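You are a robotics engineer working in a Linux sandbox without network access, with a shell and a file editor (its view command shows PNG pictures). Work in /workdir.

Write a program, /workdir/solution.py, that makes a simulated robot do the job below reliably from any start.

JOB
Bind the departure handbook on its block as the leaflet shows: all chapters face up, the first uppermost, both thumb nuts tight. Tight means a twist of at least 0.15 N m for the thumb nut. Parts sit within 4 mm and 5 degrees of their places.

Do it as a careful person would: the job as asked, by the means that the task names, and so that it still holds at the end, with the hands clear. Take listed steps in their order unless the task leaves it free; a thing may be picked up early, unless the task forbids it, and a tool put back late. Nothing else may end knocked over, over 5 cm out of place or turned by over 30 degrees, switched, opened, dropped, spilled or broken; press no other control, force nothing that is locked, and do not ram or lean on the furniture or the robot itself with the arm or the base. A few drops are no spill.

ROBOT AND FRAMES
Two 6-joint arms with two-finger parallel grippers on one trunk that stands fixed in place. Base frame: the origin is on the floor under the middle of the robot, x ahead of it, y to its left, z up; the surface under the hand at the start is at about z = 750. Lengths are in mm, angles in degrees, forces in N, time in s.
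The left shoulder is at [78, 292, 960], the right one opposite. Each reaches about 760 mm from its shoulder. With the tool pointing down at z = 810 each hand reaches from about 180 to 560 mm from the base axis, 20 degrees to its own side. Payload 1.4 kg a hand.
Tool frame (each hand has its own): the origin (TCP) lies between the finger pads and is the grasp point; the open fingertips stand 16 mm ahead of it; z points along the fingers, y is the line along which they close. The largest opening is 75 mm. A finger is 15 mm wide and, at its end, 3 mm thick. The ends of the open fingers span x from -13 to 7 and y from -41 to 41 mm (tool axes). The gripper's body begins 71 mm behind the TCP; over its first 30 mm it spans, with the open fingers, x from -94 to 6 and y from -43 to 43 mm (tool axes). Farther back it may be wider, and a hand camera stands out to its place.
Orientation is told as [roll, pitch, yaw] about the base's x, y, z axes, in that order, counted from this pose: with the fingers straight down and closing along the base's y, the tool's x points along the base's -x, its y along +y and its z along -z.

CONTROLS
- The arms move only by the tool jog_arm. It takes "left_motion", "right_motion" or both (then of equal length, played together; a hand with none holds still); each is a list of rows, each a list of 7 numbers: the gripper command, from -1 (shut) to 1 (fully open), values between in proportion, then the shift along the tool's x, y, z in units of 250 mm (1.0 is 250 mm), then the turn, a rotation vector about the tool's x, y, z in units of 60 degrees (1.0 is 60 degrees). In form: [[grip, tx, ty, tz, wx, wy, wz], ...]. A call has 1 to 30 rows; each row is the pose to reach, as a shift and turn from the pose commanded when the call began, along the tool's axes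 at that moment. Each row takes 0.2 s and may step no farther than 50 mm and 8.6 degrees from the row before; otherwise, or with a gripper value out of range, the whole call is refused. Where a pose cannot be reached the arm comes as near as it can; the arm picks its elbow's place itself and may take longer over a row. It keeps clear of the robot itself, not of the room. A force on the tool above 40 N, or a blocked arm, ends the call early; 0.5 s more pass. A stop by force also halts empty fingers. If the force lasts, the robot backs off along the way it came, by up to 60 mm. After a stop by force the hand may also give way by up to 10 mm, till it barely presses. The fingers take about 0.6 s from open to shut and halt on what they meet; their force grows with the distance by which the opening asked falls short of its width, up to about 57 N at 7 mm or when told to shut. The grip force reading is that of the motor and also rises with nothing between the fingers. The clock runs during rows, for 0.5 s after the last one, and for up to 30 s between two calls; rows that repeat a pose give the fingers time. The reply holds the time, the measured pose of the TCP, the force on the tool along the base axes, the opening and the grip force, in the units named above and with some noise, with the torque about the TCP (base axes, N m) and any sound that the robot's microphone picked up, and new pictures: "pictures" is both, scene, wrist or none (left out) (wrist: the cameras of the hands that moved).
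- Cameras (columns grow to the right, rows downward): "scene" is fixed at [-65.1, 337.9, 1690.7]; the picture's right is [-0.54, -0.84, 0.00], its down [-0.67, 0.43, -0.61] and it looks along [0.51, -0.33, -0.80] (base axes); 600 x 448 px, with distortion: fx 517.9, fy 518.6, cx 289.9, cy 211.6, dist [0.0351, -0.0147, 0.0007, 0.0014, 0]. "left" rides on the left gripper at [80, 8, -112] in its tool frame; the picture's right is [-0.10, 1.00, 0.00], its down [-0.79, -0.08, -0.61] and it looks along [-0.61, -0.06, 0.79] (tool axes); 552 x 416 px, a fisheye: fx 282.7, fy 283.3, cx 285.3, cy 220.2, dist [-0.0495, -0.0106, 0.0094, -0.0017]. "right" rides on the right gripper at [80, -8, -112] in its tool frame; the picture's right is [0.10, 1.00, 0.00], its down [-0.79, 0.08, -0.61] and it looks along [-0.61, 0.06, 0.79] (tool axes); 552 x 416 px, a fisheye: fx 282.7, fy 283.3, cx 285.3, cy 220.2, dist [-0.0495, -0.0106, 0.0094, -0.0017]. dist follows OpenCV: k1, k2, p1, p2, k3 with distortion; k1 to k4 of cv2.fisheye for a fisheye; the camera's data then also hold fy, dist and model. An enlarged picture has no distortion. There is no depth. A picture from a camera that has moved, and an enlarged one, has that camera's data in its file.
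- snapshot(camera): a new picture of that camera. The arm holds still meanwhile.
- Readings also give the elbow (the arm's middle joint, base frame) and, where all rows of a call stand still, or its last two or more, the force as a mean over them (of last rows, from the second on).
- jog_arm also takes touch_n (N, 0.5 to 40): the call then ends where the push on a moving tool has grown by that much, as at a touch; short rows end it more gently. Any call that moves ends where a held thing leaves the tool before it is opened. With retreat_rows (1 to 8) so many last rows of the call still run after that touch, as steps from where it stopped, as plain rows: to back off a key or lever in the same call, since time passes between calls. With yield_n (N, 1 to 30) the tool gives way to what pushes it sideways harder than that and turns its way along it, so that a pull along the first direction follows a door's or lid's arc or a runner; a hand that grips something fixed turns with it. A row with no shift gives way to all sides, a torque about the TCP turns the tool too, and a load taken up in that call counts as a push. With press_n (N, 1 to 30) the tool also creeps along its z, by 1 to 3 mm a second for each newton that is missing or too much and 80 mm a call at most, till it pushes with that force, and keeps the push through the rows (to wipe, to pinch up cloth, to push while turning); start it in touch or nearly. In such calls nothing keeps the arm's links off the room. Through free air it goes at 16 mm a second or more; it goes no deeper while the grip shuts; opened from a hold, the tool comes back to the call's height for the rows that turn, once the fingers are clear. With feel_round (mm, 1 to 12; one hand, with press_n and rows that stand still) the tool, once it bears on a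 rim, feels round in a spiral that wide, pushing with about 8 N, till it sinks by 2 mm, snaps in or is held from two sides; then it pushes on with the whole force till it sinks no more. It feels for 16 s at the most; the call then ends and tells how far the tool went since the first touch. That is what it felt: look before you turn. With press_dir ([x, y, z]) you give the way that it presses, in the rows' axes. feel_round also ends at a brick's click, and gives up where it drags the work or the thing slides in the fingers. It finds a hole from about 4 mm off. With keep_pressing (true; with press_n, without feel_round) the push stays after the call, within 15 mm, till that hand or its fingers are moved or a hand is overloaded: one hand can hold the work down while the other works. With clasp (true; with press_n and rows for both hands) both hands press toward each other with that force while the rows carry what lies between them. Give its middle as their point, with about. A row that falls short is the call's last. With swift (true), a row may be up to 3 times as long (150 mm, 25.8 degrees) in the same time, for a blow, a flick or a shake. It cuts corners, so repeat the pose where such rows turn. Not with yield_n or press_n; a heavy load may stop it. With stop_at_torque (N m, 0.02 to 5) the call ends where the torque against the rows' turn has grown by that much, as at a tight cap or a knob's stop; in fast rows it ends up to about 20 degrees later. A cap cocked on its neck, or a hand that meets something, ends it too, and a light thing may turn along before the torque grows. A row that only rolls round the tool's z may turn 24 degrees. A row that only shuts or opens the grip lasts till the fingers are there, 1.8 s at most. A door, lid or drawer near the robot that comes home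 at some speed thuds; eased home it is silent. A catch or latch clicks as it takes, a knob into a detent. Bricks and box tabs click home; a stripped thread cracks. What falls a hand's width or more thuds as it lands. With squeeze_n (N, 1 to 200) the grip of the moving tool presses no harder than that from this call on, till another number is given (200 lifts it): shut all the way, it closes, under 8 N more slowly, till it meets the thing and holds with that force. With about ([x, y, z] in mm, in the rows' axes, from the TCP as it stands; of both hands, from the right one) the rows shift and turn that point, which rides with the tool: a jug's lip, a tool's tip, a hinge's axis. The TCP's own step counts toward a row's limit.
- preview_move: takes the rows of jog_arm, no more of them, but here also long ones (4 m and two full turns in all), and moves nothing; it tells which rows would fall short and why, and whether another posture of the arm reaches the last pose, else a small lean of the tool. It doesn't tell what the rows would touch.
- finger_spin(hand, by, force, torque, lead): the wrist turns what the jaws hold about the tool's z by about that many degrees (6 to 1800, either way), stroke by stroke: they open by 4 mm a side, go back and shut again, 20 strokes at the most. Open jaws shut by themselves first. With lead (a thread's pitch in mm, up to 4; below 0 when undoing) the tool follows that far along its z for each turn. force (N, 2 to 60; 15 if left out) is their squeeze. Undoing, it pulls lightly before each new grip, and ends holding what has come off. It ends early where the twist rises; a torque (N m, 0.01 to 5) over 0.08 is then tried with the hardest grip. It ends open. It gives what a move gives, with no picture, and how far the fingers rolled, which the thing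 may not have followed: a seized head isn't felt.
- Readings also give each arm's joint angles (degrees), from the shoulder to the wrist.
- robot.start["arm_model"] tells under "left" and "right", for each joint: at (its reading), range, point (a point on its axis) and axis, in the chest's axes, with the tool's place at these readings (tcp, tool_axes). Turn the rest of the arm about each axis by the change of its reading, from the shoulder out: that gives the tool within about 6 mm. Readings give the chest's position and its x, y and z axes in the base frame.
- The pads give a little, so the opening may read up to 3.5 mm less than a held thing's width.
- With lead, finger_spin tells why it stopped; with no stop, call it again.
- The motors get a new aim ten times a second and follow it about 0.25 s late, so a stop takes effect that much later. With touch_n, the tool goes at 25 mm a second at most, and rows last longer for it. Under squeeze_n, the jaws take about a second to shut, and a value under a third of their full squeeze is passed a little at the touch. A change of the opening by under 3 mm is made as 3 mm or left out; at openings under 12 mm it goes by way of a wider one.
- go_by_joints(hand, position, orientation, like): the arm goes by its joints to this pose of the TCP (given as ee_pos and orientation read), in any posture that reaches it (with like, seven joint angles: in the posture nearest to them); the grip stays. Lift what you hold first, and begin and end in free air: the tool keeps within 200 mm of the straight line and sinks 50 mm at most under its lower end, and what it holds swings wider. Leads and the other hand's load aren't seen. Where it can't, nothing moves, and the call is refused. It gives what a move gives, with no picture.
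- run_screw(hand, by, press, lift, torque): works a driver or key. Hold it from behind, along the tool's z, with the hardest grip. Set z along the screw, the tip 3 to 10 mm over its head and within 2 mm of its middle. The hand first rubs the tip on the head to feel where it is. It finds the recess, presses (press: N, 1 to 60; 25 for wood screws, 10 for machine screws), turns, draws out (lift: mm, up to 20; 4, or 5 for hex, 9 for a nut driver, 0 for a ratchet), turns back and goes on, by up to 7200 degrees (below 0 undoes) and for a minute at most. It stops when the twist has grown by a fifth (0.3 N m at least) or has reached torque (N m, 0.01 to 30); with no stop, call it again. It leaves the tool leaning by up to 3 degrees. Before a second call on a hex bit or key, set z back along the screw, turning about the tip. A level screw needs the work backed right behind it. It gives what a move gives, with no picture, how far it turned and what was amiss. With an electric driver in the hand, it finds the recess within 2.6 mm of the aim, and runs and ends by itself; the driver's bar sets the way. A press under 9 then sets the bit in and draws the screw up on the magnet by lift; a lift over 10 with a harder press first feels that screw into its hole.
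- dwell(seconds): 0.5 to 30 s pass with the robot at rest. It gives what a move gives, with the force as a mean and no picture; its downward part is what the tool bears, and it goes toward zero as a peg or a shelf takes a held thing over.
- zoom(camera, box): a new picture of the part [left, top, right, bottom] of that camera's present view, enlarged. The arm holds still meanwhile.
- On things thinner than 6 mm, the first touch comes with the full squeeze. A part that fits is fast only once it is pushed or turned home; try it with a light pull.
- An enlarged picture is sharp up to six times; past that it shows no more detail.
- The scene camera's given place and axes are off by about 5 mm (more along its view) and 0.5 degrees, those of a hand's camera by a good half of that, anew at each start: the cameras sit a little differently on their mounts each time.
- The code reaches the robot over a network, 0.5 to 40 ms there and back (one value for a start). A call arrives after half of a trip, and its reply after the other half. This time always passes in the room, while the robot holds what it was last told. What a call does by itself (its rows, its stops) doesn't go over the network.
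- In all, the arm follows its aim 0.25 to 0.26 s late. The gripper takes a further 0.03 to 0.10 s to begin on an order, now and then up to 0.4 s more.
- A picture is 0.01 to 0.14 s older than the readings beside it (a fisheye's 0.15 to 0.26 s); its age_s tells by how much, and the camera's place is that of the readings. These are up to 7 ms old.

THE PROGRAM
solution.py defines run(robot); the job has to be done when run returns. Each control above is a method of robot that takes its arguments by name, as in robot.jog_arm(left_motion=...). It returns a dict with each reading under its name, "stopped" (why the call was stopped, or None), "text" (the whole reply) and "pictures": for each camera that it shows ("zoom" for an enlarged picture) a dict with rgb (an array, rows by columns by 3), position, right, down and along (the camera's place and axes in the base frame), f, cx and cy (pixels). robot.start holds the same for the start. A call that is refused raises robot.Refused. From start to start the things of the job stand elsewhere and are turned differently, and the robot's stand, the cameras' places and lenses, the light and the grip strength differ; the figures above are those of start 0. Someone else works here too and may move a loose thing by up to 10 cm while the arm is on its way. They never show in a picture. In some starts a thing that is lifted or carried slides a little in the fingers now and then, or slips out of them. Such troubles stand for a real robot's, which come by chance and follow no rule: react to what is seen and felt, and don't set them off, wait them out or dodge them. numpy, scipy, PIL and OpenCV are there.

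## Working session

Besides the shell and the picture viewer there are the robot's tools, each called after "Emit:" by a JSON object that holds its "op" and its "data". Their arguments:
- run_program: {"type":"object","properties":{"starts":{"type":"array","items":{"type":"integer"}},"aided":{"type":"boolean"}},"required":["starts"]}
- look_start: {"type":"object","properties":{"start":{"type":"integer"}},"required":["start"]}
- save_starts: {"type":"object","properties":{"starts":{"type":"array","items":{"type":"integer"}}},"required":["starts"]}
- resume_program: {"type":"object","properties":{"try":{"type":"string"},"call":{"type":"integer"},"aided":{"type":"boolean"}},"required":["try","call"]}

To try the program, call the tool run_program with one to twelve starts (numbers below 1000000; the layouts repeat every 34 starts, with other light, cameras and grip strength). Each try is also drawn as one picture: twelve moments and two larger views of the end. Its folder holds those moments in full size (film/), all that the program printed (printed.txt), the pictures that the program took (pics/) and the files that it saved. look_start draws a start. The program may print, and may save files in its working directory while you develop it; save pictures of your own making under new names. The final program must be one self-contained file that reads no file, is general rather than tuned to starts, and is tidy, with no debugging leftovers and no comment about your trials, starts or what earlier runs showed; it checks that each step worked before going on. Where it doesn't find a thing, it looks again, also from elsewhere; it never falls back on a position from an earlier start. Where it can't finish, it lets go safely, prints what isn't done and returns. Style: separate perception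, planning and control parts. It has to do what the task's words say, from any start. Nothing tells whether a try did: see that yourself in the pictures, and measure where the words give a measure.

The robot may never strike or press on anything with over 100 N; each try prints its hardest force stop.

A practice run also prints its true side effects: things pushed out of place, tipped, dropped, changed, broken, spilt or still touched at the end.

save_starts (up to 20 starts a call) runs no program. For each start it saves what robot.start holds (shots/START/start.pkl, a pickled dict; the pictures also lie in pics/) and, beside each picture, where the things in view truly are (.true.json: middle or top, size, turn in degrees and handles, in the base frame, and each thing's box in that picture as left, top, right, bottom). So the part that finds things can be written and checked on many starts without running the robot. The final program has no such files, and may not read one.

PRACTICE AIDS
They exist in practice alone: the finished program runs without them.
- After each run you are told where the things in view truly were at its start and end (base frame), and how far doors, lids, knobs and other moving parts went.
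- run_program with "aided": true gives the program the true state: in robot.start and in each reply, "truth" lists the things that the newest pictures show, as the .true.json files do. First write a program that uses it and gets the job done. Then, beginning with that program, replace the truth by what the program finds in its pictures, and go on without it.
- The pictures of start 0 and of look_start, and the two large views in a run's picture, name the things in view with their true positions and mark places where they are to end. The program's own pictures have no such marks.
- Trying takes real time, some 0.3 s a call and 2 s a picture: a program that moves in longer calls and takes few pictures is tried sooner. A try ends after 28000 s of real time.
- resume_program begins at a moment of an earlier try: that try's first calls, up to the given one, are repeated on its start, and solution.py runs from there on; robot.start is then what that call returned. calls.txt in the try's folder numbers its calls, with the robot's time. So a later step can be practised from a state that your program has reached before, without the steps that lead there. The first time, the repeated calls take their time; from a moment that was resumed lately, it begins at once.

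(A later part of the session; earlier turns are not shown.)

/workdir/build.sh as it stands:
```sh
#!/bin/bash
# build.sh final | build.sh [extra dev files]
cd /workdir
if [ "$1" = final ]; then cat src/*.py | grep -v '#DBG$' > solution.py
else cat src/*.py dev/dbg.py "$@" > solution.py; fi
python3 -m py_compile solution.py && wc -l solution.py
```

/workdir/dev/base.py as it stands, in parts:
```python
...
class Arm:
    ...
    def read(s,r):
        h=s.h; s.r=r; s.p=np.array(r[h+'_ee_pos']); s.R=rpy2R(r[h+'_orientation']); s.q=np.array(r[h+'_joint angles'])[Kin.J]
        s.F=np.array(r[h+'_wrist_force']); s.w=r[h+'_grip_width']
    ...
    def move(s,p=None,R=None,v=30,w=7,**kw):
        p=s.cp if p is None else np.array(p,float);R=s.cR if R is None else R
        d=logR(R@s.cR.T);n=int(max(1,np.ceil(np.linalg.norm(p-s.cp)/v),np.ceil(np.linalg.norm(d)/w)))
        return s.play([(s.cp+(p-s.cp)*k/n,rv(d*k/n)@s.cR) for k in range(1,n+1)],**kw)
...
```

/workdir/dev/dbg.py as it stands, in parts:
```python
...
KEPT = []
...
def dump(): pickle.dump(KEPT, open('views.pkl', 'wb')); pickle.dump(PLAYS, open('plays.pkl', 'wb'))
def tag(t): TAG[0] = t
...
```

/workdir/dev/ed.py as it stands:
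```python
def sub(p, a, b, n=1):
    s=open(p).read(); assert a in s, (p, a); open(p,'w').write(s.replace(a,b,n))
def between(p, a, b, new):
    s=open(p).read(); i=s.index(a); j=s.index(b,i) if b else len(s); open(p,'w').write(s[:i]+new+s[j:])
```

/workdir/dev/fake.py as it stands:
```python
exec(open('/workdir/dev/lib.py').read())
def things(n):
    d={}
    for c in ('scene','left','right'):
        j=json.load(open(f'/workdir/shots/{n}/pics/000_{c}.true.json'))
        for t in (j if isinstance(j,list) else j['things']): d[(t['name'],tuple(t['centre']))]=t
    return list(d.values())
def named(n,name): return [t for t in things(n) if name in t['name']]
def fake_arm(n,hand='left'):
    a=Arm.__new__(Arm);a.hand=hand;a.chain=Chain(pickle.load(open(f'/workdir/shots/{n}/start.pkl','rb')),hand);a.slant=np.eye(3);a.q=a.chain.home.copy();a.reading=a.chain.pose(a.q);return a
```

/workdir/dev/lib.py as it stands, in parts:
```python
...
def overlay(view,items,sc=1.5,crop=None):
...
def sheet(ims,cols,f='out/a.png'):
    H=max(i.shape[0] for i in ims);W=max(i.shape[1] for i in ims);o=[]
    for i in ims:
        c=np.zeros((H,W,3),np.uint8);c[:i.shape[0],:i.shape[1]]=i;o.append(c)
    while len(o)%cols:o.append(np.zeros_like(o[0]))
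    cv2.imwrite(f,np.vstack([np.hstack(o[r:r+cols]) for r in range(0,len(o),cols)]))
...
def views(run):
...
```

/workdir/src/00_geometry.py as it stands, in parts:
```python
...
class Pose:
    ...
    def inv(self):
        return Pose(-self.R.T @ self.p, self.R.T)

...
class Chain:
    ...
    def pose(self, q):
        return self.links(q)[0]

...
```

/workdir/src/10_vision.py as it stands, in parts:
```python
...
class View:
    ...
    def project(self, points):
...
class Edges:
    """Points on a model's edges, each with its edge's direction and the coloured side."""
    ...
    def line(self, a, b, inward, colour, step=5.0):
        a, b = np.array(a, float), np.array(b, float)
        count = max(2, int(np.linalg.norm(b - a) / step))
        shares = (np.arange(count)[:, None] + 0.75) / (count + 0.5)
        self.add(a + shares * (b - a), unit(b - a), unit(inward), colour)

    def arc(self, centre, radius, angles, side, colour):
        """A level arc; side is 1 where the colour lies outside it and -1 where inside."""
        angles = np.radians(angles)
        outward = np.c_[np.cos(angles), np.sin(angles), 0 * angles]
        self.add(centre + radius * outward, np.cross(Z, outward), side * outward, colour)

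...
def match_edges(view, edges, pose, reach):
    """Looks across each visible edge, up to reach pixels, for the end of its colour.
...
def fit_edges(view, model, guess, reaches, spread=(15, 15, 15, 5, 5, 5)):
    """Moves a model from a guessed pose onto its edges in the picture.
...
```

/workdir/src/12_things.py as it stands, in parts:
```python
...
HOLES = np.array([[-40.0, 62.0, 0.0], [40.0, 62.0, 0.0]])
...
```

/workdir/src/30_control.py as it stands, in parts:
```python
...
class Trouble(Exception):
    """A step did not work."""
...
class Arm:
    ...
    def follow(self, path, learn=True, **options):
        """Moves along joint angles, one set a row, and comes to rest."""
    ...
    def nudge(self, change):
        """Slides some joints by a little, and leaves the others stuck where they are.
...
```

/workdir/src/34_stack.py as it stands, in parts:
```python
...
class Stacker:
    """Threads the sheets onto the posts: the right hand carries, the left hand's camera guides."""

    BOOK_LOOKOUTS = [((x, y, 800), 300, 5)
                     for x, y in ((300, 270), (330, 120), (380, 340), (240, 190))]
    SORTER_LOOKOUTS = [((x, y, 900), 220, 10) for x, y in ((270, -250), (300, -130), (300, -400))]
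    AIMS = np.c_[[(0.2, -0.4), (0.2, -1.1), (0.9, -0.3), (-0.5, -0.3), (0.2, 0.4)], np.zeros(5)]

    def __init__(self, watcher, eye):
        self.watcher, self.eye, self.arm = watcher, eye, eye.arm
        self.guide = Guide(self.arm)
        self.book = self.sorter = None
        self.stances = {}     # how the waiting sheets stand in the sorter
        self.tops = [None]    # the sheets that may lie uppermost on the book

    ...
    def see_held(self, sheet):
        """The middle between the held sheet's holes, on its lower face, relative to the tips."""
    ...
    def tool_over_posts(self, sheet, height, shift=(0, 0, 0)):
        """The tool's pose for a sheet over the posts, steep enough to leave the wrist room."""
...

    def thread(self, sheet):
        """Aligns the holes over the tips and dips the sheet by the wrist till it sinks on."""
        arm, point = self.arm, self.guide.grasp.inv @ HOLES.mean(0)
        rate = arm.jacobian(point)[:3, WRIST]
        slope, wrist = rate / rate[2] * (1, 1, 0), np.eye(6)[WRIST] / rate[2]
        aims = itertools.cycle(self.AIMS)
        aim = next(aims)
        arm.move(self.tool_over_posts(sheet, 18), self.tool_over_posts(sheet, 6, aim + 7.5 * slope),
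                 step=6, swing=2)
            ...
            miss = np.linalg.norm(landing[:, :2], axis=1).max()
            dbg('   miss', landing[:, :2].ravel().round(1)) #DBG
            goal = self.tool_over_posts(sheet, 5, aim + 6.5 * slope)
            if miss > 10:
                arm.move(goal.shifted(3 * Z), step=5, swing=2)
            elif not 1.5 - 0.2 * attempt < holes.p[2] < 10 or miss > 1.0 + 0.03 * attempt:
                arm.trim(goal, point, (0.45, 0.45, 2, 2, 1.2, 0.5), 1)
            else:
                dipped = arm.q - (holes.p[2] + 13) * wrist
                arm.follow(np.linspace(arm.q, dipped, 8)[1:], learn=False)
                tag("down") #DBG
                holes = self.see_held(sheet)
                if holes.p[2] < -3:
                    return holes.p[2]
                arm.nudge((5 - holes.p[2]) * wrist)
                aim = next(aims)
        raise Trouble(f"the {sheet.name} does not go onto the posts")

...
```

```bash
cd /workdir && python3 - <<'E'
import re,glob
for d in sorted(glob.glob('runs/029_*')+glob.glob('runs/03[058]_*')):
    o='';st=None
    for l in open(d+'/log.txt'):
        n=re.findall(r'-?\d+\.?\d*',l)
        if l.startswith('====='):st='S' if 'strip' in l else 'N';o+=' |' if 'strip' in l or 'screw' in l else ''
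        if l.startswith('DOWN'):o+=' (%.1f,%.1f,%.1f)'%tuple(map(float,n[3:6]))
        if l.startswith('strip lies'):o+=' lies(%s,%s,%s)'%tuple(n[:3])
        if l.startswith('posts') and st=='S':o+=' P(%s,%s)'%tuple(n[:2])
    if o and '102' not in d:print(d[5:8],d[14:],o)
E
```

```text
029 35  | P(1.6,0.5) (-1.4,-0.8,-7.0) lies(-1.,-0.5,2.2) | (-0.3,-0.8,-6.4) | (-0.2,0.2,-6.2)
029 45  | P(1.5,1.) (-0.1,0.3,1.5) (0.0,-0.5,-3.5) lies(-0.9,-1.1,3.) | (-1.1,-1.3,-6.1) | (-0.4,-0.3,-6.4)
029 5  | P(1.1,1.) (-1.6,-0.2,-6.7) lies(-0.2,-1.3,2.) | (-0.5,-0.8,-6.1) | (-0.2,-0.8,-6.1)
029 54  | P(1.5,0.5) (-1.2,-0.2,-5.7) lies(-0.3,-0.3,1.2) | (0.2,-1.0,-5.8) | (-0.3,-0.2,-6.5)
029 65  | P(1.2,0.4) (-1.4,0.4,-4.6) lies(0.3,0.3,1.) | (0.0,-0.4,-5.6) | (-1.7,-0.8,0.8) (0.3,0.1,-6.2)
030 36  | P(1.3,0.2) (-1.3,0.5,-6.2) lies(-0.4,-0.6,1.5) | (-0.2,-0.5,-5.2) | (-0.1,0.2,-6.3)
030 37  | P(1.2,0.4) (-0.9,0.5,-6.0) lies(-0.4,-0.6,2.) | (-0.4,0.0,-6.3) | (0.0,0.4,-6.9)
030 38  | P(1.3,0.4) (-2.1,0.9,-7.5) lies(-1.3,-0.4,2.5) | (-0.4,-0.3,-6.1) | (0.7,0.1,-5.8)
030 41  | P(1.4,0.3) (-0.9,0.6,-9.9) lies(0.6,0.3,1.) | (-0.2,-0.7,-5.2) | (0.1,0.5,-5.5)
030 43  | P(1.,1.1) (-1.3,-0.0,-6.9) lies(-0.6,-1.3,2.2) | (-0.3,-1.3,-5.9) | (0.8,-0.6,-6.0)
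030 48  | P(2.,0.4) (0.6,-0.6,2.2) (0.7,-0.3,1.4) (1.0,2.1,1.8) (0.4,-1.0,2.4) (1.5,-0.0,1.5) (-1.9,-0.3,-7.8) lies(-0.5,-0.1,1.1) | (-1.1,-0.6,-6.2) | (-0.5,-0.0,-5.5)
030 52  | lies(-10.,21.8,0.1) P(1.4,0.7) (-0.8,-0.0,-5.1) lies(0.2,-0.1,1.8) | (-0.4,-0.4,-6.6) | (0.2,-0.1,-5.9)
030 69  | P(1.6,0.5) (-2.0,0.3,-6.4) lies(1.4,0.4,2.8) | (-0.4,-0.4,-6.2) | (0.2,-0.0,-5.7)
030 95  | P(1.5,0.1) (-1.5,0.4,-9.2) lies(0.,-0.1,2.) | (-1.0,0.4,-5.9) | (0.1,1.0,-6.2)
035 100  | P(1.3,0.2) (-1.7,-0.1,-7.2) lies(0.2,-0.2,2.5) | (0.0,-0.5,-6.0) | (1.1,0.2,-6.2)
035 39  | P(1.1,1.3) (-1.4,-0.6,-6.0) lies(-0.1,-1.3,1.3) | (-0.1,-1.5,-5.6) | (0.4,0.2,-6.1)
035 51  | P(1.4,1.) (-1.5,-0.3,-8.7) lies(0.2,-0.7,1.9) | (-0.6,-0.8,-5.5) | (0.2,-0.2,-5.8)
035 53  | P(1.4,0.1) (-1.4,0.0,-9.5) lies(0.9,1.,1.7) | (0.1,0.5,-6.0) | (0.1,0.3,-5.7)
035 60  | P(1.2,1.2) (-1.3,-0.5,-5.5) lies(-0.5,-1.6,1.6) | (-0.5,-0.8,-5.9) |
035 64  | P(1.3,0.5) (-1.1,0.2,-7.6) lies(-1.7,-0.7,2.7) | (-0.3,-1.1,-6.3) | (0.2,-0.1,-5.3)
035 79  | P(1.2,1.2) (-1.4,-0.3,-8.4) lies(0.3,-0.8,2.5) | (-0.1,-0.7,-6.8) | (-0.0,-0.5,-5.7)
035 83  | P(1.1,1.) (-0.8,-0.3,-7.9) lies(0.5,-0.2,2.3) | (-0.6,-0.1,-6.6) | (0.2,-0.3,-5.0)
035 88  | P(1.5,0.2) (-1.4,-0.2,-7.1) lies(0.3,-0.,1.5) | (-0.6,0.2,-5.6) | (-0.1,0.1,-6.4)
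035 89  | P(1.4,0.5) (-1.6,-0.2,-7.5) lies(0.4,-0.5,1.4) | (0.1,-1.3,-6.3) | (0.1,0.8,-5.5)
035 99  | P(1.3,1.2) (1.2,0.3,2.9) (1.0,-0.1,2.4) (-2.0,-0.6,-7.5) lies(0.2,-1.3,1.7) | (-0.4,-1.9,-5.1) | (0.2,-0.8,-5.8)
038 108  | P(1.6,-0.1) (-1.9,0.3,-6.2) lies(-0.6,0.2,1.) | (-0.4,1.6,-7.9) | (-0.1,0.9,-7.6)
038 110  | P(1.2,1.3) (-1.8,-1.7,-8.1) lies(0.1,0.2,1.6) | (-1.0,0.1,-6.9) | (0.1,-0.1,-7.6)
038 112  | P(1.8,0.1) (-1.0,0.7,-3.5) lies(-1.,-0.3,1.5) | (-0.6,-1.9,-8.0) | (0.2,0.9,-7.3)
038 114  | P(1.5,0.4) (-1.1,-0.1,-7.3) lies(-0.2,0.,0.9) | (-0.4,0.9,-7.4) | (-0.3,1.1,-6.7)
038 115  | P(1.1,0.7) (1.0,0.1,3.2) (1.1,-0.4,3.0) (-2.3,-0.1,2.3) (1.6,-0.7,2.8) (0.7,0.3,2.4) (0.7,-0.6,2.5) (2.6,2.1,2.2) (-1.5,-0.6,-5.6) lies(0.2,0.,2.6) | (-0.6,0.1,-7.8) | (-0.0,1.1,-7.4)
038 118  | P(1.3,0.4) (0.9,-0.2,2.8) (0.8,-0.2,3.9) (-1.2,0.4,-8.3) lies(0.6,-0.1,1.7) | (-0.7,-0.2,-6.8) | (-0.3,1.3,-7.9)
038 124  | P(0.7,1.4) (-0.3,0.6,-1.1) (-0.8,-0.7,-8.2) lies(0.4,-1.4,0.9) | (-0.4,-1.0,-7.4) | (-0.0,0.3,-7.5)
038 125  | P(1.4,0.9) (-1.1,-0.6,-7.2) lies(-0.1,0.1,1.1) | (-0.2,0.4,-7.5) | (0.1,1.0,-7.1)
038 127  | P(1.1,0.7) (-0.7,-0.5,-7.3) lies(-0.6,-0.3,1.7) | (-0.7,0.4,-7.2) | (0.3,0.4,-7.4)
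038 58  | P(1.,1.1) (-1.5,0.8,-8.1) lies(0.1,-0.1,3.) | (-0.3,0.1,-7.6) | (0.2,0.3,-7.0)
038 60  | lies(4.5,22.9,0.) P(1.2,1.2) (-1.6,-0.6,-5.6) lies(-0.,-0.3,1.1) | (-0.6,-0.8,-7.6) | (-0.4,0.4,-7.2)
```

```bash
cd /workdir && ls runs/*/views.pkl | cut -d/ -f2 | tr '\n' ' '; echo; python3 - <<'E'
import re,glob,numpy as np
np.set_printoptions(precision=2,suppress=True)
for run in ('03[05]','038'):
  S=[];C=[];N=[];L=[];H=[]
  for d in sorted(glob.glob(f'runs/{run}_*')):
    s=[];c=[]
    for l in open(d+'/log.txt'):
        n=re.findall(r'-?\d+\.?\d*',l)
        if l.startswith('strip ['):s.append(float(n[2]))
        if l.startswith('align cover'):c.append(float(n[2]))
        if l.startswith('seated') and float(n[6])>.6:N.append(np.array(n[:3],float))
        if l.startswith('strip lies') and float(n[6])>.6:L.append(np.array(n[:3],float))
    if len(s)>1:S.append(s[1]-772);C.append(c[0]-842.5)
  print(run,'strip',np.mean(S),np.std(S),'cover',np.mean(C),np.std(C),'seated',np.mean(N,0),np.std(N,0),'lies',np.mean(L,0),np.std(L,0))
E
```

```text
010_start15 010_start2 010_start21 010_start4 011_start15 011_start2 013_start5 014_start3 015_start3 016_start3 017_start3 018_start3 019_start3 020_start3 021_start3 022_start3 023_start3 024_start11 024_start16 024_start33 027_start33 028_start33 029_start61 030_start66 032_start12 032_start13 032_start17 032_start52 032_start55 033_start55 034_start55 036_start17 037_start13 037_start17 037_start21 037_start25 037_start8 
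03[05] strip 0.024999999999994315 1.0958444232645503 cover 0.7300000000000011 1.5668758725566005 seated [ 0.13 -1.02  1.73] [0.35 0.38 0.6 ] lies [-0.01 -0.44  1.9 ] [0.69 0.63 0.52]
038 strip 0.4916666666666553 1.5950226400343734 cover 1.0083333333333353 2.0782437831549694 seated [ 0.01  0.14 -0.75] [0.27 0.35 0.2 ] lies [-0.05 -0.14  1.61] [0.46 0.43 0.66]
```

```bash
cd /workdir && cat > dev/t41.py <<'E'
exec(open('/workdir/dev/lib.py').read())
VV=[]
for r in ('032_start12','032_start13','032_start17','032_start52','032_start55','037_start21','037_start25','037_start8','027_start33','028_start33','024_start11','024_start16','024_start33'):
    try:V=views(r)
    except Exception as e:print(r,e);continue
    for v in V:
        if 'S' in v.n and isinstance(v.n['S'],Pose) and v.tag in('strip','align','arrive','down'):
            p,sup=fit_edges(v,strip_model,v.n['S'],(6,3),(3,2,3,.5,1.5,2))
            if sup>0.8:VV.append((r,v,p))
print([(r[4:],v.tag,v.model) for r,v,p in VV if v.model!='fisheye'],len(VV))
pickle.dump([(r,v.__dict__|dict(pose=(v.pose.p,v.pose.R),solids=[s.faces for s in v.solids],n={}),(p.p,p.R)) for r,v,p in VV],open('/tmp/stripviews.pkl','wb'))
def model(w,hr):
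    def m(eye):
        e=Edges();H=np.array([95,w,2.])
        for side in(-1,1):e.line(H*(-1,side,1),H*(1,side,1),-side*Y,'grey',4.0)
        for hole in HOLES*X:
            near=np.degrees(np.arctan2(*(eye-hole)[1::-1]));e.arc(hole+2*Z,hr,near+np.arange(-60,61,15),1,'grey')
        return e
    return m
for kind in ('fisheye',None):
  for w in (9,9.1,9.2,9.3):
    o=[]
    for hr in (3.5,3.3):
        R=[];dz=[]
        for r,v,p in VV:
            if v.model!=kind:continue
            q,s=fit_edges(v,model(w,hr),p,(6,3,3),(3,2,6,.5,1.5,2))
            pts,f,nr,st=match_edges(v,model(w,hr)(q.inv@v.pose.p),q,3);m=((v.project(q@pts)-f)*nr).sum(1)[st>.15]
            R.append(np.mean(np.minimum(m**2,1))**.5);dz.append((p.inv@q).p)
        o.append(f'hr {hr} rms {np.mean(R):.3f} d {np.mean(dz,0)}')
    print(kind,w,*o)
z=[(v,p) for r,v,p in VV if v.model is None]
sheet([overlay(v,[(strip_model,p)],1.3) for v,p in z[:1]+z[-1:]],2)
E
python3 dev/t41.py
```

```text
[] 23
fisheye 9 hr 3.5 rms 0.295 d [ 0.02 -0.   -0.03] hr 3.3 rms 0.283 d [-0.22 -0.   -0.03]
fisheye 9.1 hr 3.5 rms 0.290 d [ 0.55 -0.05 -0.97] hr 3.3 rms 0.280 d [ 0.3  -0.05 -0.97]
fisheye 9.2 hr 3.5 rms 0.301 d [ 1.08 -0.11 -1.93] hr 3.3 rms 0.291 d [ 0.83 -0.11 -1.92]
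fisheye 9.3 hr 3.5 rms 0.326 d [ 1.6  -0.16 -2.85] hr 3.3 rms 0.320 d [ 1.35 -0.16 -2.85]
None 9 hr 3.5 rms nan d nan hr 3.3 rms nan d nan
None 9.1 hr 3.5 rms nan d nan hr 3.3 rms nan d nan
None 9.2 hr 3.5 rms nan d nan hr 3.3 rms nan d nan
None 9.3 hr 3.5 rms nan d nan hr 3.3 rms nan d nan
numpy/_core/fromnumeric.py:3860: RuntimeWarning: Mean of empty slice.
  return _methods._mean(a, axis=axis, dtype=dtype,
numpy/_core/_methods.py:144: RuntimeWarning: invalid value encountered in scalar divide
  ret = ret.dtype.type(ret / rcount)
Traceback (most recent call last):
  File "/workdir/dev/t41.py", line 33, in <module>
    sheet([overlay(v,[(strip_model,p)],1.3) for v,p in z[:1]+z[-1:]],2)
    ~~~~~^^^^^^^^^^^^^^^^^^^^^^^^^^^^^^^^^^^^^^^^^^^^^^^^^^^^^^^^^^^^^^
  File "<string>", line 23, in sheet
ValueError: max() iterable argument is empty
```

View /workdir/out/a.png

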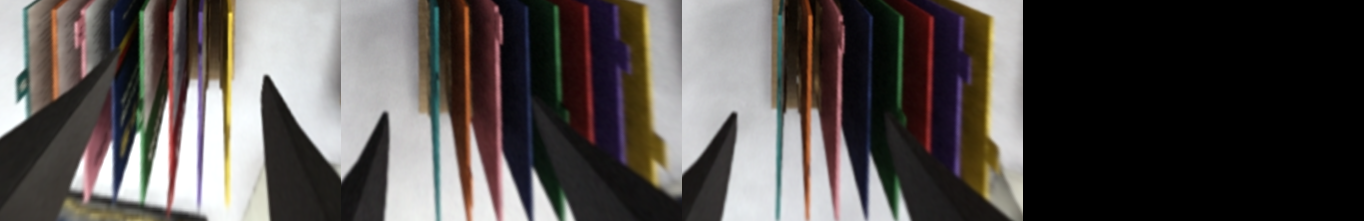

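```bash
cd /workdir && cat > dev/t42.py <<'E'
import re,glob,sys,pickle,numpy as np,cv2
np.set_printoptions(precision=1,suppress=True,linewidth=200)
ALL=[]
for d in sorted(sum([glob.glob(f'runs/{r}_*') for r in sys.argv[1:]],[])):
    R=[];k=0
    for l in open(d+'/log.txt'):
        n=re.findall(r'-?\d+\.?\d*',l)
        if l.startswith('====='):k+=1;first=1
        if re.match(r'align \d',l):prev=np.array(n[1:7],float)
        elif re.match(r'down \d',l):R.append(np.r_[prev,np.array(n[1:7],float),k,first]);first=0
    if not R:continue
    R=np.array(R);ok=R[:,8]<-3;ALL.append(R)
    print(d[5:8],d[14:].ljust(3),'L',int(d[14:])%34,'dips',len(R),'pitch %.0f'%-R[:,3].mean(),'ok at',R[ok][:,6:9].mean(0),'sd',R[ok][:,6:8].std(0),'half',((R[:,8]<-1.2)&~ok).sum(),'rim z %.1f'%np.median(R[R[:,8]>=-1.2][:,8]) if (R[:,8]>=-1.2).any() else '')
R=np.vstack(ALL);R=R[R[:,13]==1]
sl=np.array([.17,.11]);land=R[:,:2]-(R[:,2:3]+.5)*sl
im=np.full((600,1200,3),255,np.uint8)
for o,P in ((300,land),(900,R[:,6:8])):
    for t in range(-3,4):cv2.line(im,(o+t*90,0),(o+t*90,600),(200,200,200) if t else (0,0,0));cv2.line(im,(o-290,300-t*90),(o+290,300-t*90),(200,200,200) if t else (0,0,0))
    for p,r in zip(P,R):cv2.circle(im,(int(o+p[0]*90+np.random.randn()*2),int(300-p[1]*90+np.random.randn()*2)),4,(0,160,0) if r[8]<-3 else (0,160,255) if r[8]<-1.2 else (0,0,255),-1)
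cv2.imwrite('out/a.png',im);print(len(R),(R[:,8]<-3).mean())
E
python3 dev/t42.py 035 038 030
```

```text
030 36  L 2 dips 8 pitch 8 ok at [-0.3 -1.3 -6.4] sd [0.7 0.3] half 0 
030 37  L 3 dips 27 pitch 8 ok at [-0.8 -1.4 -5.6] sd [0.6 0.3] half 0 rim z 0.4
030 38  L 4 dips 9 pitch 8 ok at [-1.  -1.2 -7. ] sd [0.1 0.2] half 0 rim z -0.8
030 41  L 7 dips 8 pitch 8 ok at [-0.3 -1.2 -5.9] sd [0.4 0.1] half 0 
030 43  L 9 dips 21 pitch 8 ok at [-0.4 -1.1 -6. ] sd [0.3 0.2] half 3 rim z 5.0
030 48  L 14 dips 9 pitch 8 ok at [-0.9 -1.2 -5.5] sd [0.3 0.2] half 1 
030 49  L 15 dips 6 pitch 9 ok at [-1.1 -1.2 -6.2] sd [0.4 0.2] half 0 
030 52  L 18 dips 16 pitch 9 ok at [-0.9 -1.3 -5.5] sd [0.3 0.3] half 4 rim z -0.9
030 55  L 21 dips 10 pitch 8 ok at [ 0. -1. -7.] sd [0.5 0.3] half 0 rim z -0.2
030 66  L 32 dips 1 pitch 9 ok at [-0.6 -1.8 -9.3] sd [0. 0.] half 0 
030 69  L 1 dips 8 pitch 8 ok at [-0.5 -1.2 -7.8] sd [0.4 0.2] half 0 
030 95  L 27 dips 8 pitch 8 ok at [-0.8 -1.2 -7.3] sd [0.6 0.2] half 0 
035 100 L 32 dips 11 pitch 8 ok at [-0.7 -1.2 -7. ] sd [0.6 0.4] half 3 
035 39  L 5 dips 8 pitch 8 ok at [-0.3 -1.3 -6.8] sd [0.6 0.2] half 0 
035 51  L 17 dips 18 pitch 8 ok at [-0.5 -1.  -6. ] sd [0.8 0.5] half 9 rim z -1.1
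035 53  L 19 dips 11 pitch 8 ok at [-0.8 -1.2 -5.9] sd [0.3 0.1] half 3 
035 58  L 24 dips 3 pitch 9 ok at [-0.9 -1.1 -7.4] sd [0.1 0.3] half 0 
035 60  L 26 dips 14 pitch 8 ok at [-0.6 -1.2 -5.7] sd [0.5 0.3] half 2 rim z -0.8
035 64  L 30 dips 22 pitch 9 ok at [-0.  -1.4 -5.1] sd [0.4 0.2] half 8 rim z -0.4
035 79  L 11 dips 8 pitch 8 ok at [-0.9 -1.2 -6.8] sd [0.4 0.3] half 0 
035 83  L 15 dips 8 pitch 8 ok at [-1.1 -1.3 -6.1] sd [0.3 0.1] half 0 
035 88  L 20 dips 14 pitch 8 ok at [-0.6 -1.3 -4.9] sd [0.5 0.2] half 6 rim z -0.2
035 89  L 21 dips 8 pitch 8 ok at [-0.5 -1.1 -8.9] sd [0.5 0.4] half 0 
035 99  L 31 dips 10 pitch 8 ok at [-0.7 -1.3 -5.3] sd [0.4 0.2] half 1 rim z -0.4
038 102 L 0 dips 18 pitch 8 ok at [-0.5 -1.  -5.3] sd [0.7 0.4] half 3 rim z -0.6
038 108 L 6 dips 8 pitch 8 ok at [-1.1 -1.3 -6.8] sd [0.3 0.2] half 0 
038 110 L 8 dips 8 pitch 8 ok at [-0.9 -1.2 -8.7] sd [0.5 0.1] half 0 
038 112 L 10 dips 8 pitch 9 ok at [-1.1 -1.3 -7.7] sd [0.4 0.2] half 0 
038 114 L 12 dips 9 pitch 8 ok at [-0.4 -1.2 -7.6] sd [0.3 0.3] half 2 
038 115 L 13 dips 11 pitch 8 ok at [-0.7 -1.3 -7.1] sd [0.6 0.2] half 0 rim z -0.6
038 118 L 16 dips 11 pitch 8 ok at [-0.5 -1.3 -5.6] sd [0.7 0.2] half 3 
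038 124 L 22 dips 8 pitch 8 ok at [-0.8 -1.3 -6.7] sd [0.2 0.1] half 0 
038 125 L 23 dips 10 pitch 8 ok at [-0.8 -1.2 -8.2] sd [0.5 0.1] half 2 
038 127 L 25 dips 19 pitch 8 ok at [-1.2 -1.2 -6.1] sd [0.1 0.2] half 6 rim z -0.7
038 58  L 24 dips 64 pitch 10 ok at [-1.  -1.5 -4.7] sd [0.2 0.2] half 44 rim z -0.8
038 60  L 26 dips 19 pitch 8 ok at [-0.8 -1.3 -6.1] sd [0.5 0.1] half 3 rim z -0.4
274 0.8102189781021898
```

View /workdir/out/a.png

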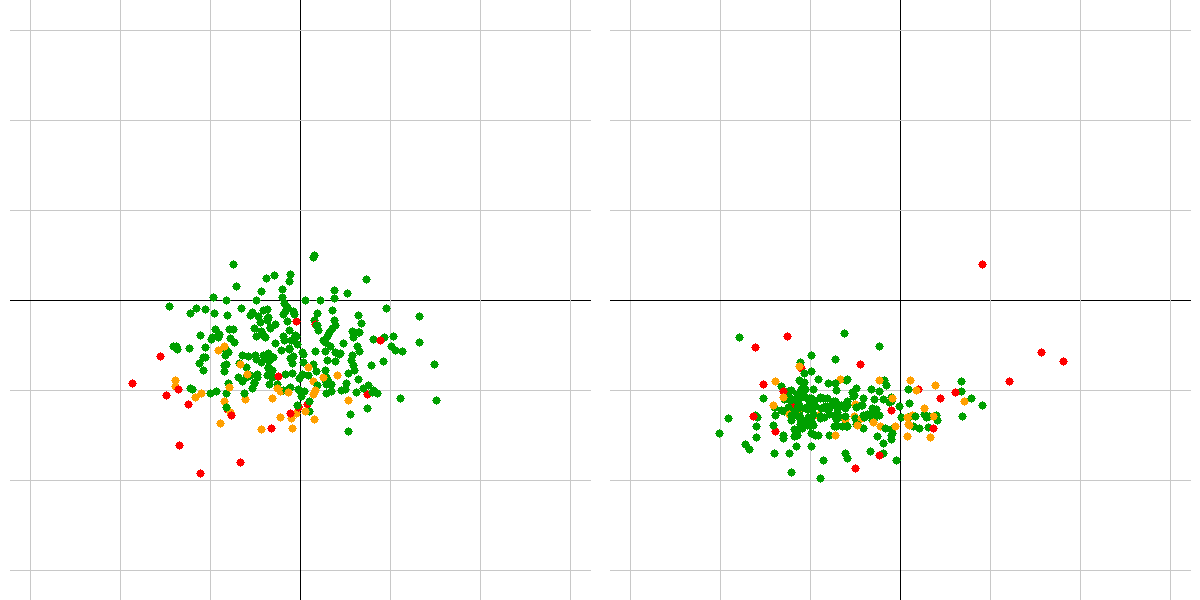

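```bash
cd /workdir && python3 - <<'E'
exec(open('dev/ed.py').read())
p='src/34_stack.py'
sub(p,'[(0.2, -0.4), (0.2, -1.1), (0.9, -0.3), (-0.5, -0.3), (0.2, 0.4)]','[(0.3, 0.0), (0.3, 0.6), (-0.4, 0.0), (1.0, 0.0), (0.3, -0.7)]')
between(p,'                dipped = arm.q - ','        raise Trouble(f"the {sheet.name} does not go','''                height = self.dip(sheet, (holes.p[2] + 13) * wrist)
                if height < -3:
                    return height
                arm.nudge((5 - height) * wrist)
                aim = next(aims)
''')
sub(p,'    def thread(self','''    def dip(self, sheet, change):
        """Dips an aligned sheet, and eases it on if it binds. Returns its height over the tips."""
        arm = self.arm
        arm.follow(np.linspace(arm.q, arm.q - change, 8)[1:], learn=False)
        tag("down") #DBG
        height = self.see_held(sheet).p[2]
        if -3 <= height < -1.2:
            arm.move(self.tool_over_posts(sheet, -10), step=4, learn=False)
            tag("ease") #DBG
            height = self.see_held(sheet).p[2]
        return height

    def thread(self''')
E
cat > dev/striptest.py <<'E'
def HOOK(robot, S, C, steps):
    C.AIMS=np.vstack([[0,4.5,0],C.AIMS])
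    def light(a=steps[9].act):
        a();KEPT[:]=[dict(k,rgb=k['rgb'][:2,:2]) for k in KEPT]
    steps[9]=steps[9]._replace(act=light)
    return steps[:11]
E
./build.sh dev/striptest.py; python3 -c "
exec(open('dev/fake.py').read());print(named(0,'strip'))"
```

```text
2094 solution.py
[{'name': 'clamping strip', 'centre': [477.0, 410.0, 772.0], 'size': [18.0, 190.0, 4.0], 'yaw': -86.0, 'tilt': 0, 'foot_top_z': [770.0, 774.0]}]
```

Emit:
{"op": "run_program", "data": {"starts": [58,102,115,127,64,37,43,51]}}

```text
start 58: the program ran to its end; ended at 493 s after 313 calls; force stops 0; side effects: none; picture: runs/039_start58/film.png
truly, at the start (base frame, mm): daily life chapter middle [471.0, -344.0, 835.0], turned 125.0 degrees; enrolment chapter middle [485.0, -225.0, 835.0], turned 114.0 degrees; insurance chapter middle [464.0, -403.0, 835.0], turned 100.0 degrees; bank chapter middle [478.0, -284.0, 835.0], turned 83.0 degrees; housing chapter middle [489.0, -195.0, 835.0], turned 66.0 degrees; flight chapter middle [467.0, -374.0, 835.0], turned 52.0 degrees; visa chapter middle [482.0, -254.0, 835.0], turned 41.0 degrees; front cover middle [474.0, -314.0, 830.0], turned 83.0 degrees; clamping strip middle [481.0, 319.0, 772.0], turned -87.0 degrees; thumb nut middle [438.0, 244.0, 757.0], turned 152.0 degrees; thumb nut middle [385.0, 366.0, 765.0], turned -124.0 degrees; back cover middle [458.0, 119.0, 835.0], turned -90.0 degrees; binding block middle [458.0, 120.0, 782.0], turned -90.0 degrees; chapter sorter middle [476.0, -300.0, 778.0], turned -97.0 degrees; fastener board middle [480.0, 344.0, 760.0], turned -87.0 degrees
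truly, at the end (base frame, mm): daily life chapter middle [456.0, 113.0, 815.0], turned -91.0 degrees; enrolment chapter middle [455.0, 113.0, 819.0], turned -91.0 degrees; insurance chapter middle [456.0, 113.0, 823.0], turned -91.0 degrees; bank chapter middle [455.0, 113.0, 827.0], turned -91.0 degrees; housing chapter middle [455.0, 113.0, 831.0], turned -91.0 degrees; flight chapter middle [455.0, 113.0, 835.0], turned -91.0 degrees; visa chapter middle [455.0, 113.0, 839.0], turned -91.0 degrees; front cover middle [455.0, 118.0, 843.0], turned -91.0 degrees; clamping strip middle [457.0, 180.0, 846.0], turned -90.0 degrees; thumb nut middle [438.0, 244.0, 757.0], turned 152.0 degrees; thumb nut middle [385.0, 366.0, 765.0], turned -124.0 degrees; back cover middle [457.0, 118.0, 835.0], turned -90.0 degrees; binding block middle [458.0, 120.0, 782.0], turned -90.0 degrees; chapter sorter middle [476.0, -300.0, 778.0], turned -97.0 degrees; fastener board middle [480.0, 344.0, 760.0], turned -87.0 degrees
The handbook is bound.

start 102: the program ran to its end; ended at 453 s after 265 calls; force stops 0; side effects: none; picture: runs/039_start102/film.png
truly, at the start (base frame, mm): daily life chapter middle [493.0, -190.0, 835.0], turned 140.0 degrees; enrolment chapter middle [475.0, -71.0, 835.0], turned 129.0 degrees; insurance chapter middle [502.0, -249.0, 835.0], turned 115.0 degrees; bank chapter middle [484.0, -131.0, 835.0], turned 99.0 degrees; housing chapter middle [470.0, -42.0, 835.0], turned 82.0 degrees; flight chapter middle [498.0, -220.0, 835.0], turned 68.0 degrees; visa chapter middle [480.0, -101.0, 835.0], turned 57.0 degrees; front cover middle [489.0, -160.0, 830.0], turned 99.0 degrees; clamping strip middle [477.0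, 410.0, 772.0], turned -86.0 degrees; thumb nut middle [512.0, 486.0, 765.0], turned -105.0 degrees; thumb nut middle [564.0, 477.0, 765.0], turned -174.0 degrees; fastener board middle [476.0, 435.0, 760.0], turned -86.0 degrees; back cover middle [458.0, 269.0, 835.0], turned -90.0 degrees; binding block middle [458.0, 270.0, 782.0], turned -90.0 degrees; chapter sorter middle [486.0, -146.0, 778.0], turned -81.0 degrees
truly, at the end (base frame, mm): daily life chapter middle [455.0, 263.0, 815.0], turned -91.0 degrees; enrolment chapter middle [455.0, 263.0, 819.0], turned -91.0 degrees; insurance chapter middle [455.0, 263.0, 823.0], turned -91.0 degrees; bank chapter middle [456.0, 263.0, 827.0], turned -91.0 degrees; housing chapter middle [455.0, 263.0, 831.0], turned -91.0 degrees; flight chapter middle [456.0, 263.0, 835.0], turned -91.0 degrees; visa chapter middle [455.0, 263.0, 839.0], turned -91.0 degrees; front cover middle [456.0, 269.0, 843.0], turned -90.0 degrees; clamping strip middle [457.0, 329.0, 846.0], turned -90.0 degrees; thumb nut middle [512.0, 486.0, 765.0], turned -105.0 degrees; thumb nut middle [564.0, 477.0, 765.0], turned -174.0 degrees; back cover middle [457.0, 268.0, 835.0], turned -90.0 degrees; binding block middle [458.0, 270.0, 782.0], turned -90.0 degrees; chapter sorter middle [486.0, -146.0, 778.0], turned -81.0 degrees; fastener board middle [476.0, 435.0, 760.0], turned -86.0 degrees
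The handbook is bound.

start 115: the program ran to its end; ended at 452 s after 277 calls; force stops 0; side effects: none; picture: runs/039_start115/film.png
truly, at the start (base frame, mm): daily life chapter middle [470.0, -342.0, 835.0], turned 126.0 degrees; enrolment chapter middle [483.0, -223.0, 835.0], turned 115.0 degrees; insurance chapter middle [464.0, -402.0, 835.0], turned 100.0 degrees; bank chapter middle [477.0, -283.0, 835.0], turned 84.0 degrees; housing chapter middle [486.0, -193.0, 835.0], turned 67.0 degrees; flight chapter middle [467.0, -372.0, 835.0], turned 53.0 degrees; visa chapter middle [480.0, -253.0, 835.0], turned 42.0 degrees; front cover middle [474.0, -313.0, 830.0], turned 84.0 degrees; clamping strip middle [514.0, 277.0, 772.0], turned -90.0 degrees; thumb nut middle [551.0, 323.0, 765.0], turned -21.0 degrees; thumb nut middle [518.0, 378.0, 757.0], turned -151.0 degrees; back cover middle [458.0, 119.0, 835.0], turned -90.0 degrees; binding block middle [458.0, 120.0, 782.0], turned -90.0 degrees; chapter sorter middle [475.0, -298.0, 778.0], turned -96.0 degrees; fastener board middle [515.0, 302.0, 760.0], turned -90.0 degrees
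truly, at the end (base frame, mm): daily life chapter middle [456.0, 113.0, 815.0], turned -91.0 degrees; enrolment chapter middle [456.0, 113.0, 819.0], turned -90.0 degrees; insurance chapter middle [456.0, 113.0, 823.0], turned -90.0 degrees; bank chapter middle [456.0, 113.0, 827.0], turned -91.0 degrees; housing chapter middle [455.0, 113.0, 831.0], turned -91.0 degrees; flight chapter middle [455.0, 113.0, 835.0], turned -91.0 degrees; visa chapter middle [457.0, 114.0, 839.0], turned -90.0 degrees; front cover middle [456.0, 117.0, 843.0], turned -91.0 degrees; clamping strip middle [457.0, 180.0, 846.0], turned -90.0 degrees; thumb nut middle [551.0, 323.0, 765.0], turned -21.0 degrees; thumb nut middle [518.0, 378.0, 757.0], turned -151.0 degrees; back cover middle [457.0, 118.0, 835.0], turned -90.0 degrees; binding block middle [458.0, 120.0, 782.0], turned -90.0 degrees; chapter sorter middle [475.0, -298.0, 778.0], turned -96.0 degrees; fastener board middle [514.0, 302.0, 760.0], turned -90.0 degrees
The handbook is bound.

start 127: the program ran to its end; ended at 437 s after 264 calls; force stops 0; side effects: none; picture: runs/039_start127/film.png
truly, at the start (base frame, mm): daily life chapter middle [463.0, -336.0, 835.0], turned 146.0 degrees; enrolment chapter middle [434.0, -219.0, 835.0], turned 135.0 degrees; insurance chapter middle [478.0, -394.0, 835.0], turned 121.0 degrees; bank chapter middle [448.0, -278.0, 835.0], turned 104.0 degrees; housing chapter middle [426.0, -190.0, 835.0], turned 88.0 degrees; flight chapter middle [471.0, -365.0, 835.0], turned 74.0 degrees; visa chapter middle [441.0, -249.0, 835.0], turned 63.0 degrees; front cover middle [456.0, -307.0, 830.0], turned 104.0 degrees; clamping strip middle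 [444.0, 295.0, 772.0], turned -100.0 degrees; thumb nut middle [483.0, 364.0, 765.0], turned -169.0 degrees; thumb nut middle [572.0, 362.0, 757.0], turned -114.0 degrees; fastener board middle [449.0, 320.0, 760.0], turned -100.0 degrees; back cover middle [458.0, 119.0, 835.0], turned -90.0 degrees; binding block middle [458.0, 120.0, 782.0], turned -90.0 degrees; chapter sorter middle [452.0, -293.0, 778.0], turned -76.0 degrees
truly, at the end (base frame, mm): daily life chapter middle [456.0, 114.0, 815.0], turned -91.0 degrees; enrolment chapter middle [457.0, 114.0, 819.0], turned -90.0 degrees; insurance chapter middle [456.0, 114.0, 823.0], turned -91.0 degrees; bank chapter middle [456.0, 114.0, 827.0], turned -91.0 degrees; housing chapter middle [456.0, 114.0, 831.0], turned -91.0 degrees; flight chapter middle [456.0, 114.0, 835.0], turned -91.0 degrees; visa chapter middle [457.0, 114.0, 839.0], turned -90.0 degrees; front cover middle [456.0, 119.0, 843.0], turned -91.0 degrees; clamping strip middle [458.0, 181.0, 846.0], turned -90.0 degrees; thumb nut middle [483.0, 364.0, 765.0], turned -169.0 degrees; thumb nut middle [572.0, 362.0, 757.0], turned -114.0 degrees; back cover middle [458.0, 119.0, 835.0], turned -90.0 degrees; binding block middle [458.0, 120.0, 782.0], turned -90.0 degrees; chapter sorter middle [452.0, -293.0, 778.0], turned -76.0 degrees; fastener board middle [449.0, 320.0, 760.0], turned -100.0 degrees
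The handbook is bound.

start 64: the program ran to its end; ended at 492 s after 298 calls; force stops 0; side effects: none; picture: runs/039_start64/film.png
truly, at the start (base frame, mm): daily life chapter middle [452.0, -196.0, 835.0], turned 127.0 degrees; enrolment chapter middle [461.0, -76.0, 835.0], turned 116.0 degrees; insurance chapter middle [447.0, -256.0, 835.0], turned 102.0 degrees; bank chapter middle [456.0, -136.0, 835.0], turned 86.0 degrees; housing chapter middle [463.0, -47.0, 835.0], turned 69.0 degrees; flight chapter middle [449.0, -226.0, 835.0], turned 55.0 degrees; visa chapter middle [459.0, -106.0, 835.0], turned 44.0 degrees; front cover middle [454.0, -166.0, 830.0], turned 86.0 degrees; clamping strip middle [458.0, 435.0, 772.0], turned -90.0 degrees; thumb nut middle [356.0, 389.0, 757.0], turned -41.0 degrees; thumb nut middle [518.0, 396.0, 762.0], turned -114.0 degrees; back cover middle [458.0, 269.0, 835.0], turned -90.0 degrees; binding block middle [458.0, 270.0, 782.0], turned -90.0 degrees; chapter sorter middle [455.0, -152.0, 778.0], turned -94.0 degrees; fastener board middle [458.0, 460.0, 760.0], turned -90.0 degrees
truly, at the end (base frame, mm): daily life chapter middle [455.0, 263.0, 815.0], turned -91.0 degrees; enrolment chapter middle [455.0, 263.0, 819.0], turned -91.0 degrees; insurance chapter middle [456.0, 263.0, 823.0], turned -90.0 degrees; bank chapter middle [455.0, 263.0, 827.0], turned -91.0 degrees; housing chapter middle [455.0, 263.0, 831.0], turned -91.0 degrees; flight chapter middle [455.0, 263.0, 835.0], turned -91.0 degrees; visa chapter middle [455.0, 262.0, 839.0], turned -91.0 degrees; front cover middle [455.0, 268.0, 843.0], turned -91.0 degrees; clamping strip middle [457.0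, 330.0, 846.0], turned -90.0 degrees; thumb nut middle [356.0, 389.0, 757.0], turned -41.0 degrees; thumb nut middle [518.0, 396.0, 762.0], turned -114.0 degrees; back cover middle [457.0, 268.0, 835.0], turned -90.0 degrees; binding block middle [458.0, 270.0, 782.0], turned -90.0 degrees; chapter sorter middle [455.0, -152.0, 778.0], turned -94.0 degrees; fastener board middle [458.0, 460.0, 760.0], turned -90.0 degrees
The handbook is bound.

start 37: the program ran to its end; ended at 474 s after 293 calls; force stops 0; side effects: none; picture: runs/039_start37/film.png
truly, at the start (base frame, mm): daily life chapter middle [397.0, -349.0, 835.0], turned 122.0 degrees; enrolment chapter middle [418.0, -230.0, 835.0], turned 111.0 degrees; insurance chapter middle [386.0, -408.0, 835.0], turned 97.0 degrees; bank chapter middle [407.0, -290.0, 835.0], turned 80.0 degrees; housing chapter middle [423.0, -201.0, 835.0], turned 63.0 degrees; flight chapter middle [392.0, -378.0, 835.0], turned 49.0 degrees; visa chapter middle [412.0, -260.0, 835.0], turned 38.0 degrees; front cover middle [402.0, -319.0, 830.0], turned 80.0 degrees; clamping strip middle [429.0, 274.0, 772.0], turned -95.0 degrees; thumb nut middle [352.0, 379.0, 757.0], turned -149.0 degrees; thumb nut middle [497.0, 376.0, 757.0], turned -158.0 degrees; back cover middle [408.0, 119.0, 835.0], turned -90.0 degrees; binding block middle [408.0, 120.0, 782.0], turned -90.0 degrees; chapter sorter middle [405.0, -305.0, 778.0], turned -100.0 degrees; fastener board middle [431.0, 299.0, 760.0], turned -95.0 degrees
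truly, at the end (base frame, mm): daily life chapter middle [406.0, 113.0, 815.0], turned -91.0 degrees; enrolment chapter middle [406.0, 114.0, 819.0], turned -91.0 degrees; insurance chapter middle [406.0, 113.0, 823.0], turned -91.0 degrees; bank chapter middle [406.0, 113.0, 827.0], turned -91.0 degrees; housing chapter middle [406.0, 114.0, 831.0], turned -91.0 degrees; flight chapter middle [406.0, 113.0, 835.0], turned -91.0 degrees; visa chapter middle [406.0, 113.0, 839.0], turned -91.0 degrees; front cover middle [406.0, 118.0, 843.0], turned -91.0 degrees; clamping strip middle [408.0, 181.0, 846.0], turned -91.0 degrees; thumb nut middle [352.0, 379.0, 757.0], turned -149.0 degrees; thumb nut middle [497.0, 376.0, 757.0], turned -158.0 degrees; back cover middle [408.0, 119.0, 835.0], turned -90.0 degrees; binding block middle [408.0, 120.0, 782.0], turned -90.0 degrees; chapter sorter middle [405.0, -305.0, 778.0], turned -100.0 degrees; fastener board middle [431.0, 299.0, 760.0], turned -95.0 degrees
The handbook is bound.

start 43: the program ran to its end; ended at 518 s after 318 calls; force stops 0; side effects: none; picture: runs/039_start43/film.png
truly, at the start (base frame, mm): daily life chapter middle [445.0, -290.0, 835.0], turned 133.0 degrees; enrolment chapter middle [442.0, -170.0, 835.0], turned 122.0 degrees; insurance chapter middle [446.0, -350.0, 835.0], turned 108.0 degrees; bank chapter middle [444.0, -230.0, 835.0], turned 91.0 degrees; housing chapter middle [442.0, -140.0, 835.0], turned 75.0 degrees; flight chapter middle [446.0, -320.0, 835.0], turned 61.0 degrees; visa chapter middle [443.0, -200.0, 835.0], turned 50.0 degrees; front cover middle [444.0, -260.0, 830.0], turned 91.0 degrees; clamping strip middle [408.0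, 335.0, 772.0], turned -90.0 degrees; thumb nut middle [366.0, 435.0, 757.0], turned 156.0 degrees; thumb nut middle [306.0, 291.0, 757.0], turned 144.0 degrees; back cover middle [408.0, 169.0, 835.0], turned -90.0 degrees; binding block middle [408.0, 170.0, 782.0], turned -90.0 degrees; chapter sorter middle [444.0, -246.0, 778.0], turned -89.0 degrees; fastener board middle [408.0, 360.0, 760.0], turned -90.0 degrees
truly, at the end (base frame, mm): daily life chapter middle [406.0, 164.0, 815.0], turned -91.0 degrees; enrolment chapter middle [406.0, 163.0, 819.0], turned -91.0 degrees; insurance chapter middle [406.0, 164.0, 823.0], turned -90.0 degrees; bank chapter middle [406.0, 163.0, 827.0], turned -91.0 degrees; housing chapter middle [406.0, 164.0, 831.0], turned -91.0 degrees; flight chapter middle [405.0, 163.0, 835.0], turned -91.0 degrees; visa chapter middle [405.0, 163.0, 839.0], turned -91.0 degrees; front cover middle [406.0, 168.0, 843.0], turned -91.0 degrees; clamping strip middle [408.0, 230.0, 846.0], turned -90.0 degrees; thumb nut middle [366.0, 435.0, 757.0], turned 156.0 degrees; thumb nut middle [306.0, 291.0, 757.0], turned 144.0 degrees; back cover middle [408.0, 169.0, 835.0], turned -90.0 degrees; binding block middle [408.0, 170.0, 782.0], turned -90.0 degrees; chapter sorter middle [444.0, -246.0, 778.0], turned -89.0 degrees; fastener board middle [408.0, 360.0, 760.0], turned -90.0 degrees
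Could not put on the daily life chapter at try 1: the right arm was stopped: stopped in row 7 (right hand): the held thing left the tool; the commanded pose is now the measured one
Could not put on the flight chapter at try 1: the right arm was stopped: stopped in row 6 (right hand): the held thing left the tool; the commanded pose is now the measured one
The handbook is bound.

start 51: the program ran to its end; ended at 459 s after 283 calls; force stops 0; side effects: none; picture: runs/039_start51/film.png
truly, at the start (base frame, mm): daily life chapter middle [458.0, -198.0, 835.0], turned 137.0 degrees; enrolment chapter middle [446.0, -78.0, 835.0], turned 126.0 degrees; insurance chapter middle [463.0, -257.0, 835.0], turned 112.0 degrees; bank chapter middle [452.0, -138.0, 835.0], turned 96.0 degrees; housing chapter middle [443.0, -48.0, 835.0], turned 79.0 degrees; flight chapter middle [461.0, -228.0, 835.0], turned 65.0 degrees; visa chapter middle [449.0, -108.0, 835.0], turned 54.0 degrees; front cover middle [455.0, -168.0, 830.0], turned 96.0 degrees; clamping strip middle [394.0, 450.0, 772.0], turned -81.0 degrees; thumb nut middle [327.0, 517.0, 765.0], turned 141.0 degrees; thumb nut middle [410.0, 391.0, 757.0], turned 56.0 degrees; chapter sorter middle [453.0, -153.0, 778.0], turned -84.0 degrees; back cover middle [408.0, 269.0, 835.0], turned -90.0 degrees; binding block middle [408.0, 270.0, 782.0], turned -90.0 degrees; fastener board middle [390.0, 475.0, 760.0], turned -81.0 degrees
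truly, at the end (base frame, mm): daily life chapter middle [406.0, 264.0, 815.0], turned -90.0 degrees; enrolment chapter middle [406.0, 263.0, 819.0], turned -91.0 degrees; insurance chapter middle [406.0, 263.0, 823.0], turned -91.0 degrees; bank chapter middle [405.0, 263.0, 827.0], turned -91.0 degrees; housing chapter middle [407.0, 264.0, 831.0], turned -90.0 degrees; flight chapter middle [407.0, 264.0, 835.0], turned -90.0 degrees; visa chapter middle [406.0, 263.0, 839.0], turned -91.0 degrees; front cover middle [405.0, 268.0, 843.0], turned -91.0 degrees; clamping strip middle [407.0, 330.0, 846.0], turned -90.0 degrees; thumb nut middle [327.0, 517.0, 765.0], turned 141.0 degrees; thumb nut middle [410.0, 391.0, 757.0], turned 56.0 degrees; back cover middle [407.0, 268.0, 835.0], turned -90.0 degrees; binding block middle [408.0, 270.0, 782.0], turned -90.0 degrees; chapter sorter middle [453.0, -153.0, 778.0], turned -84.0 degrees; fastener board middle [390.0, 475.0, 760.0], turned -81.0 degrees
The handbook is bound.
```

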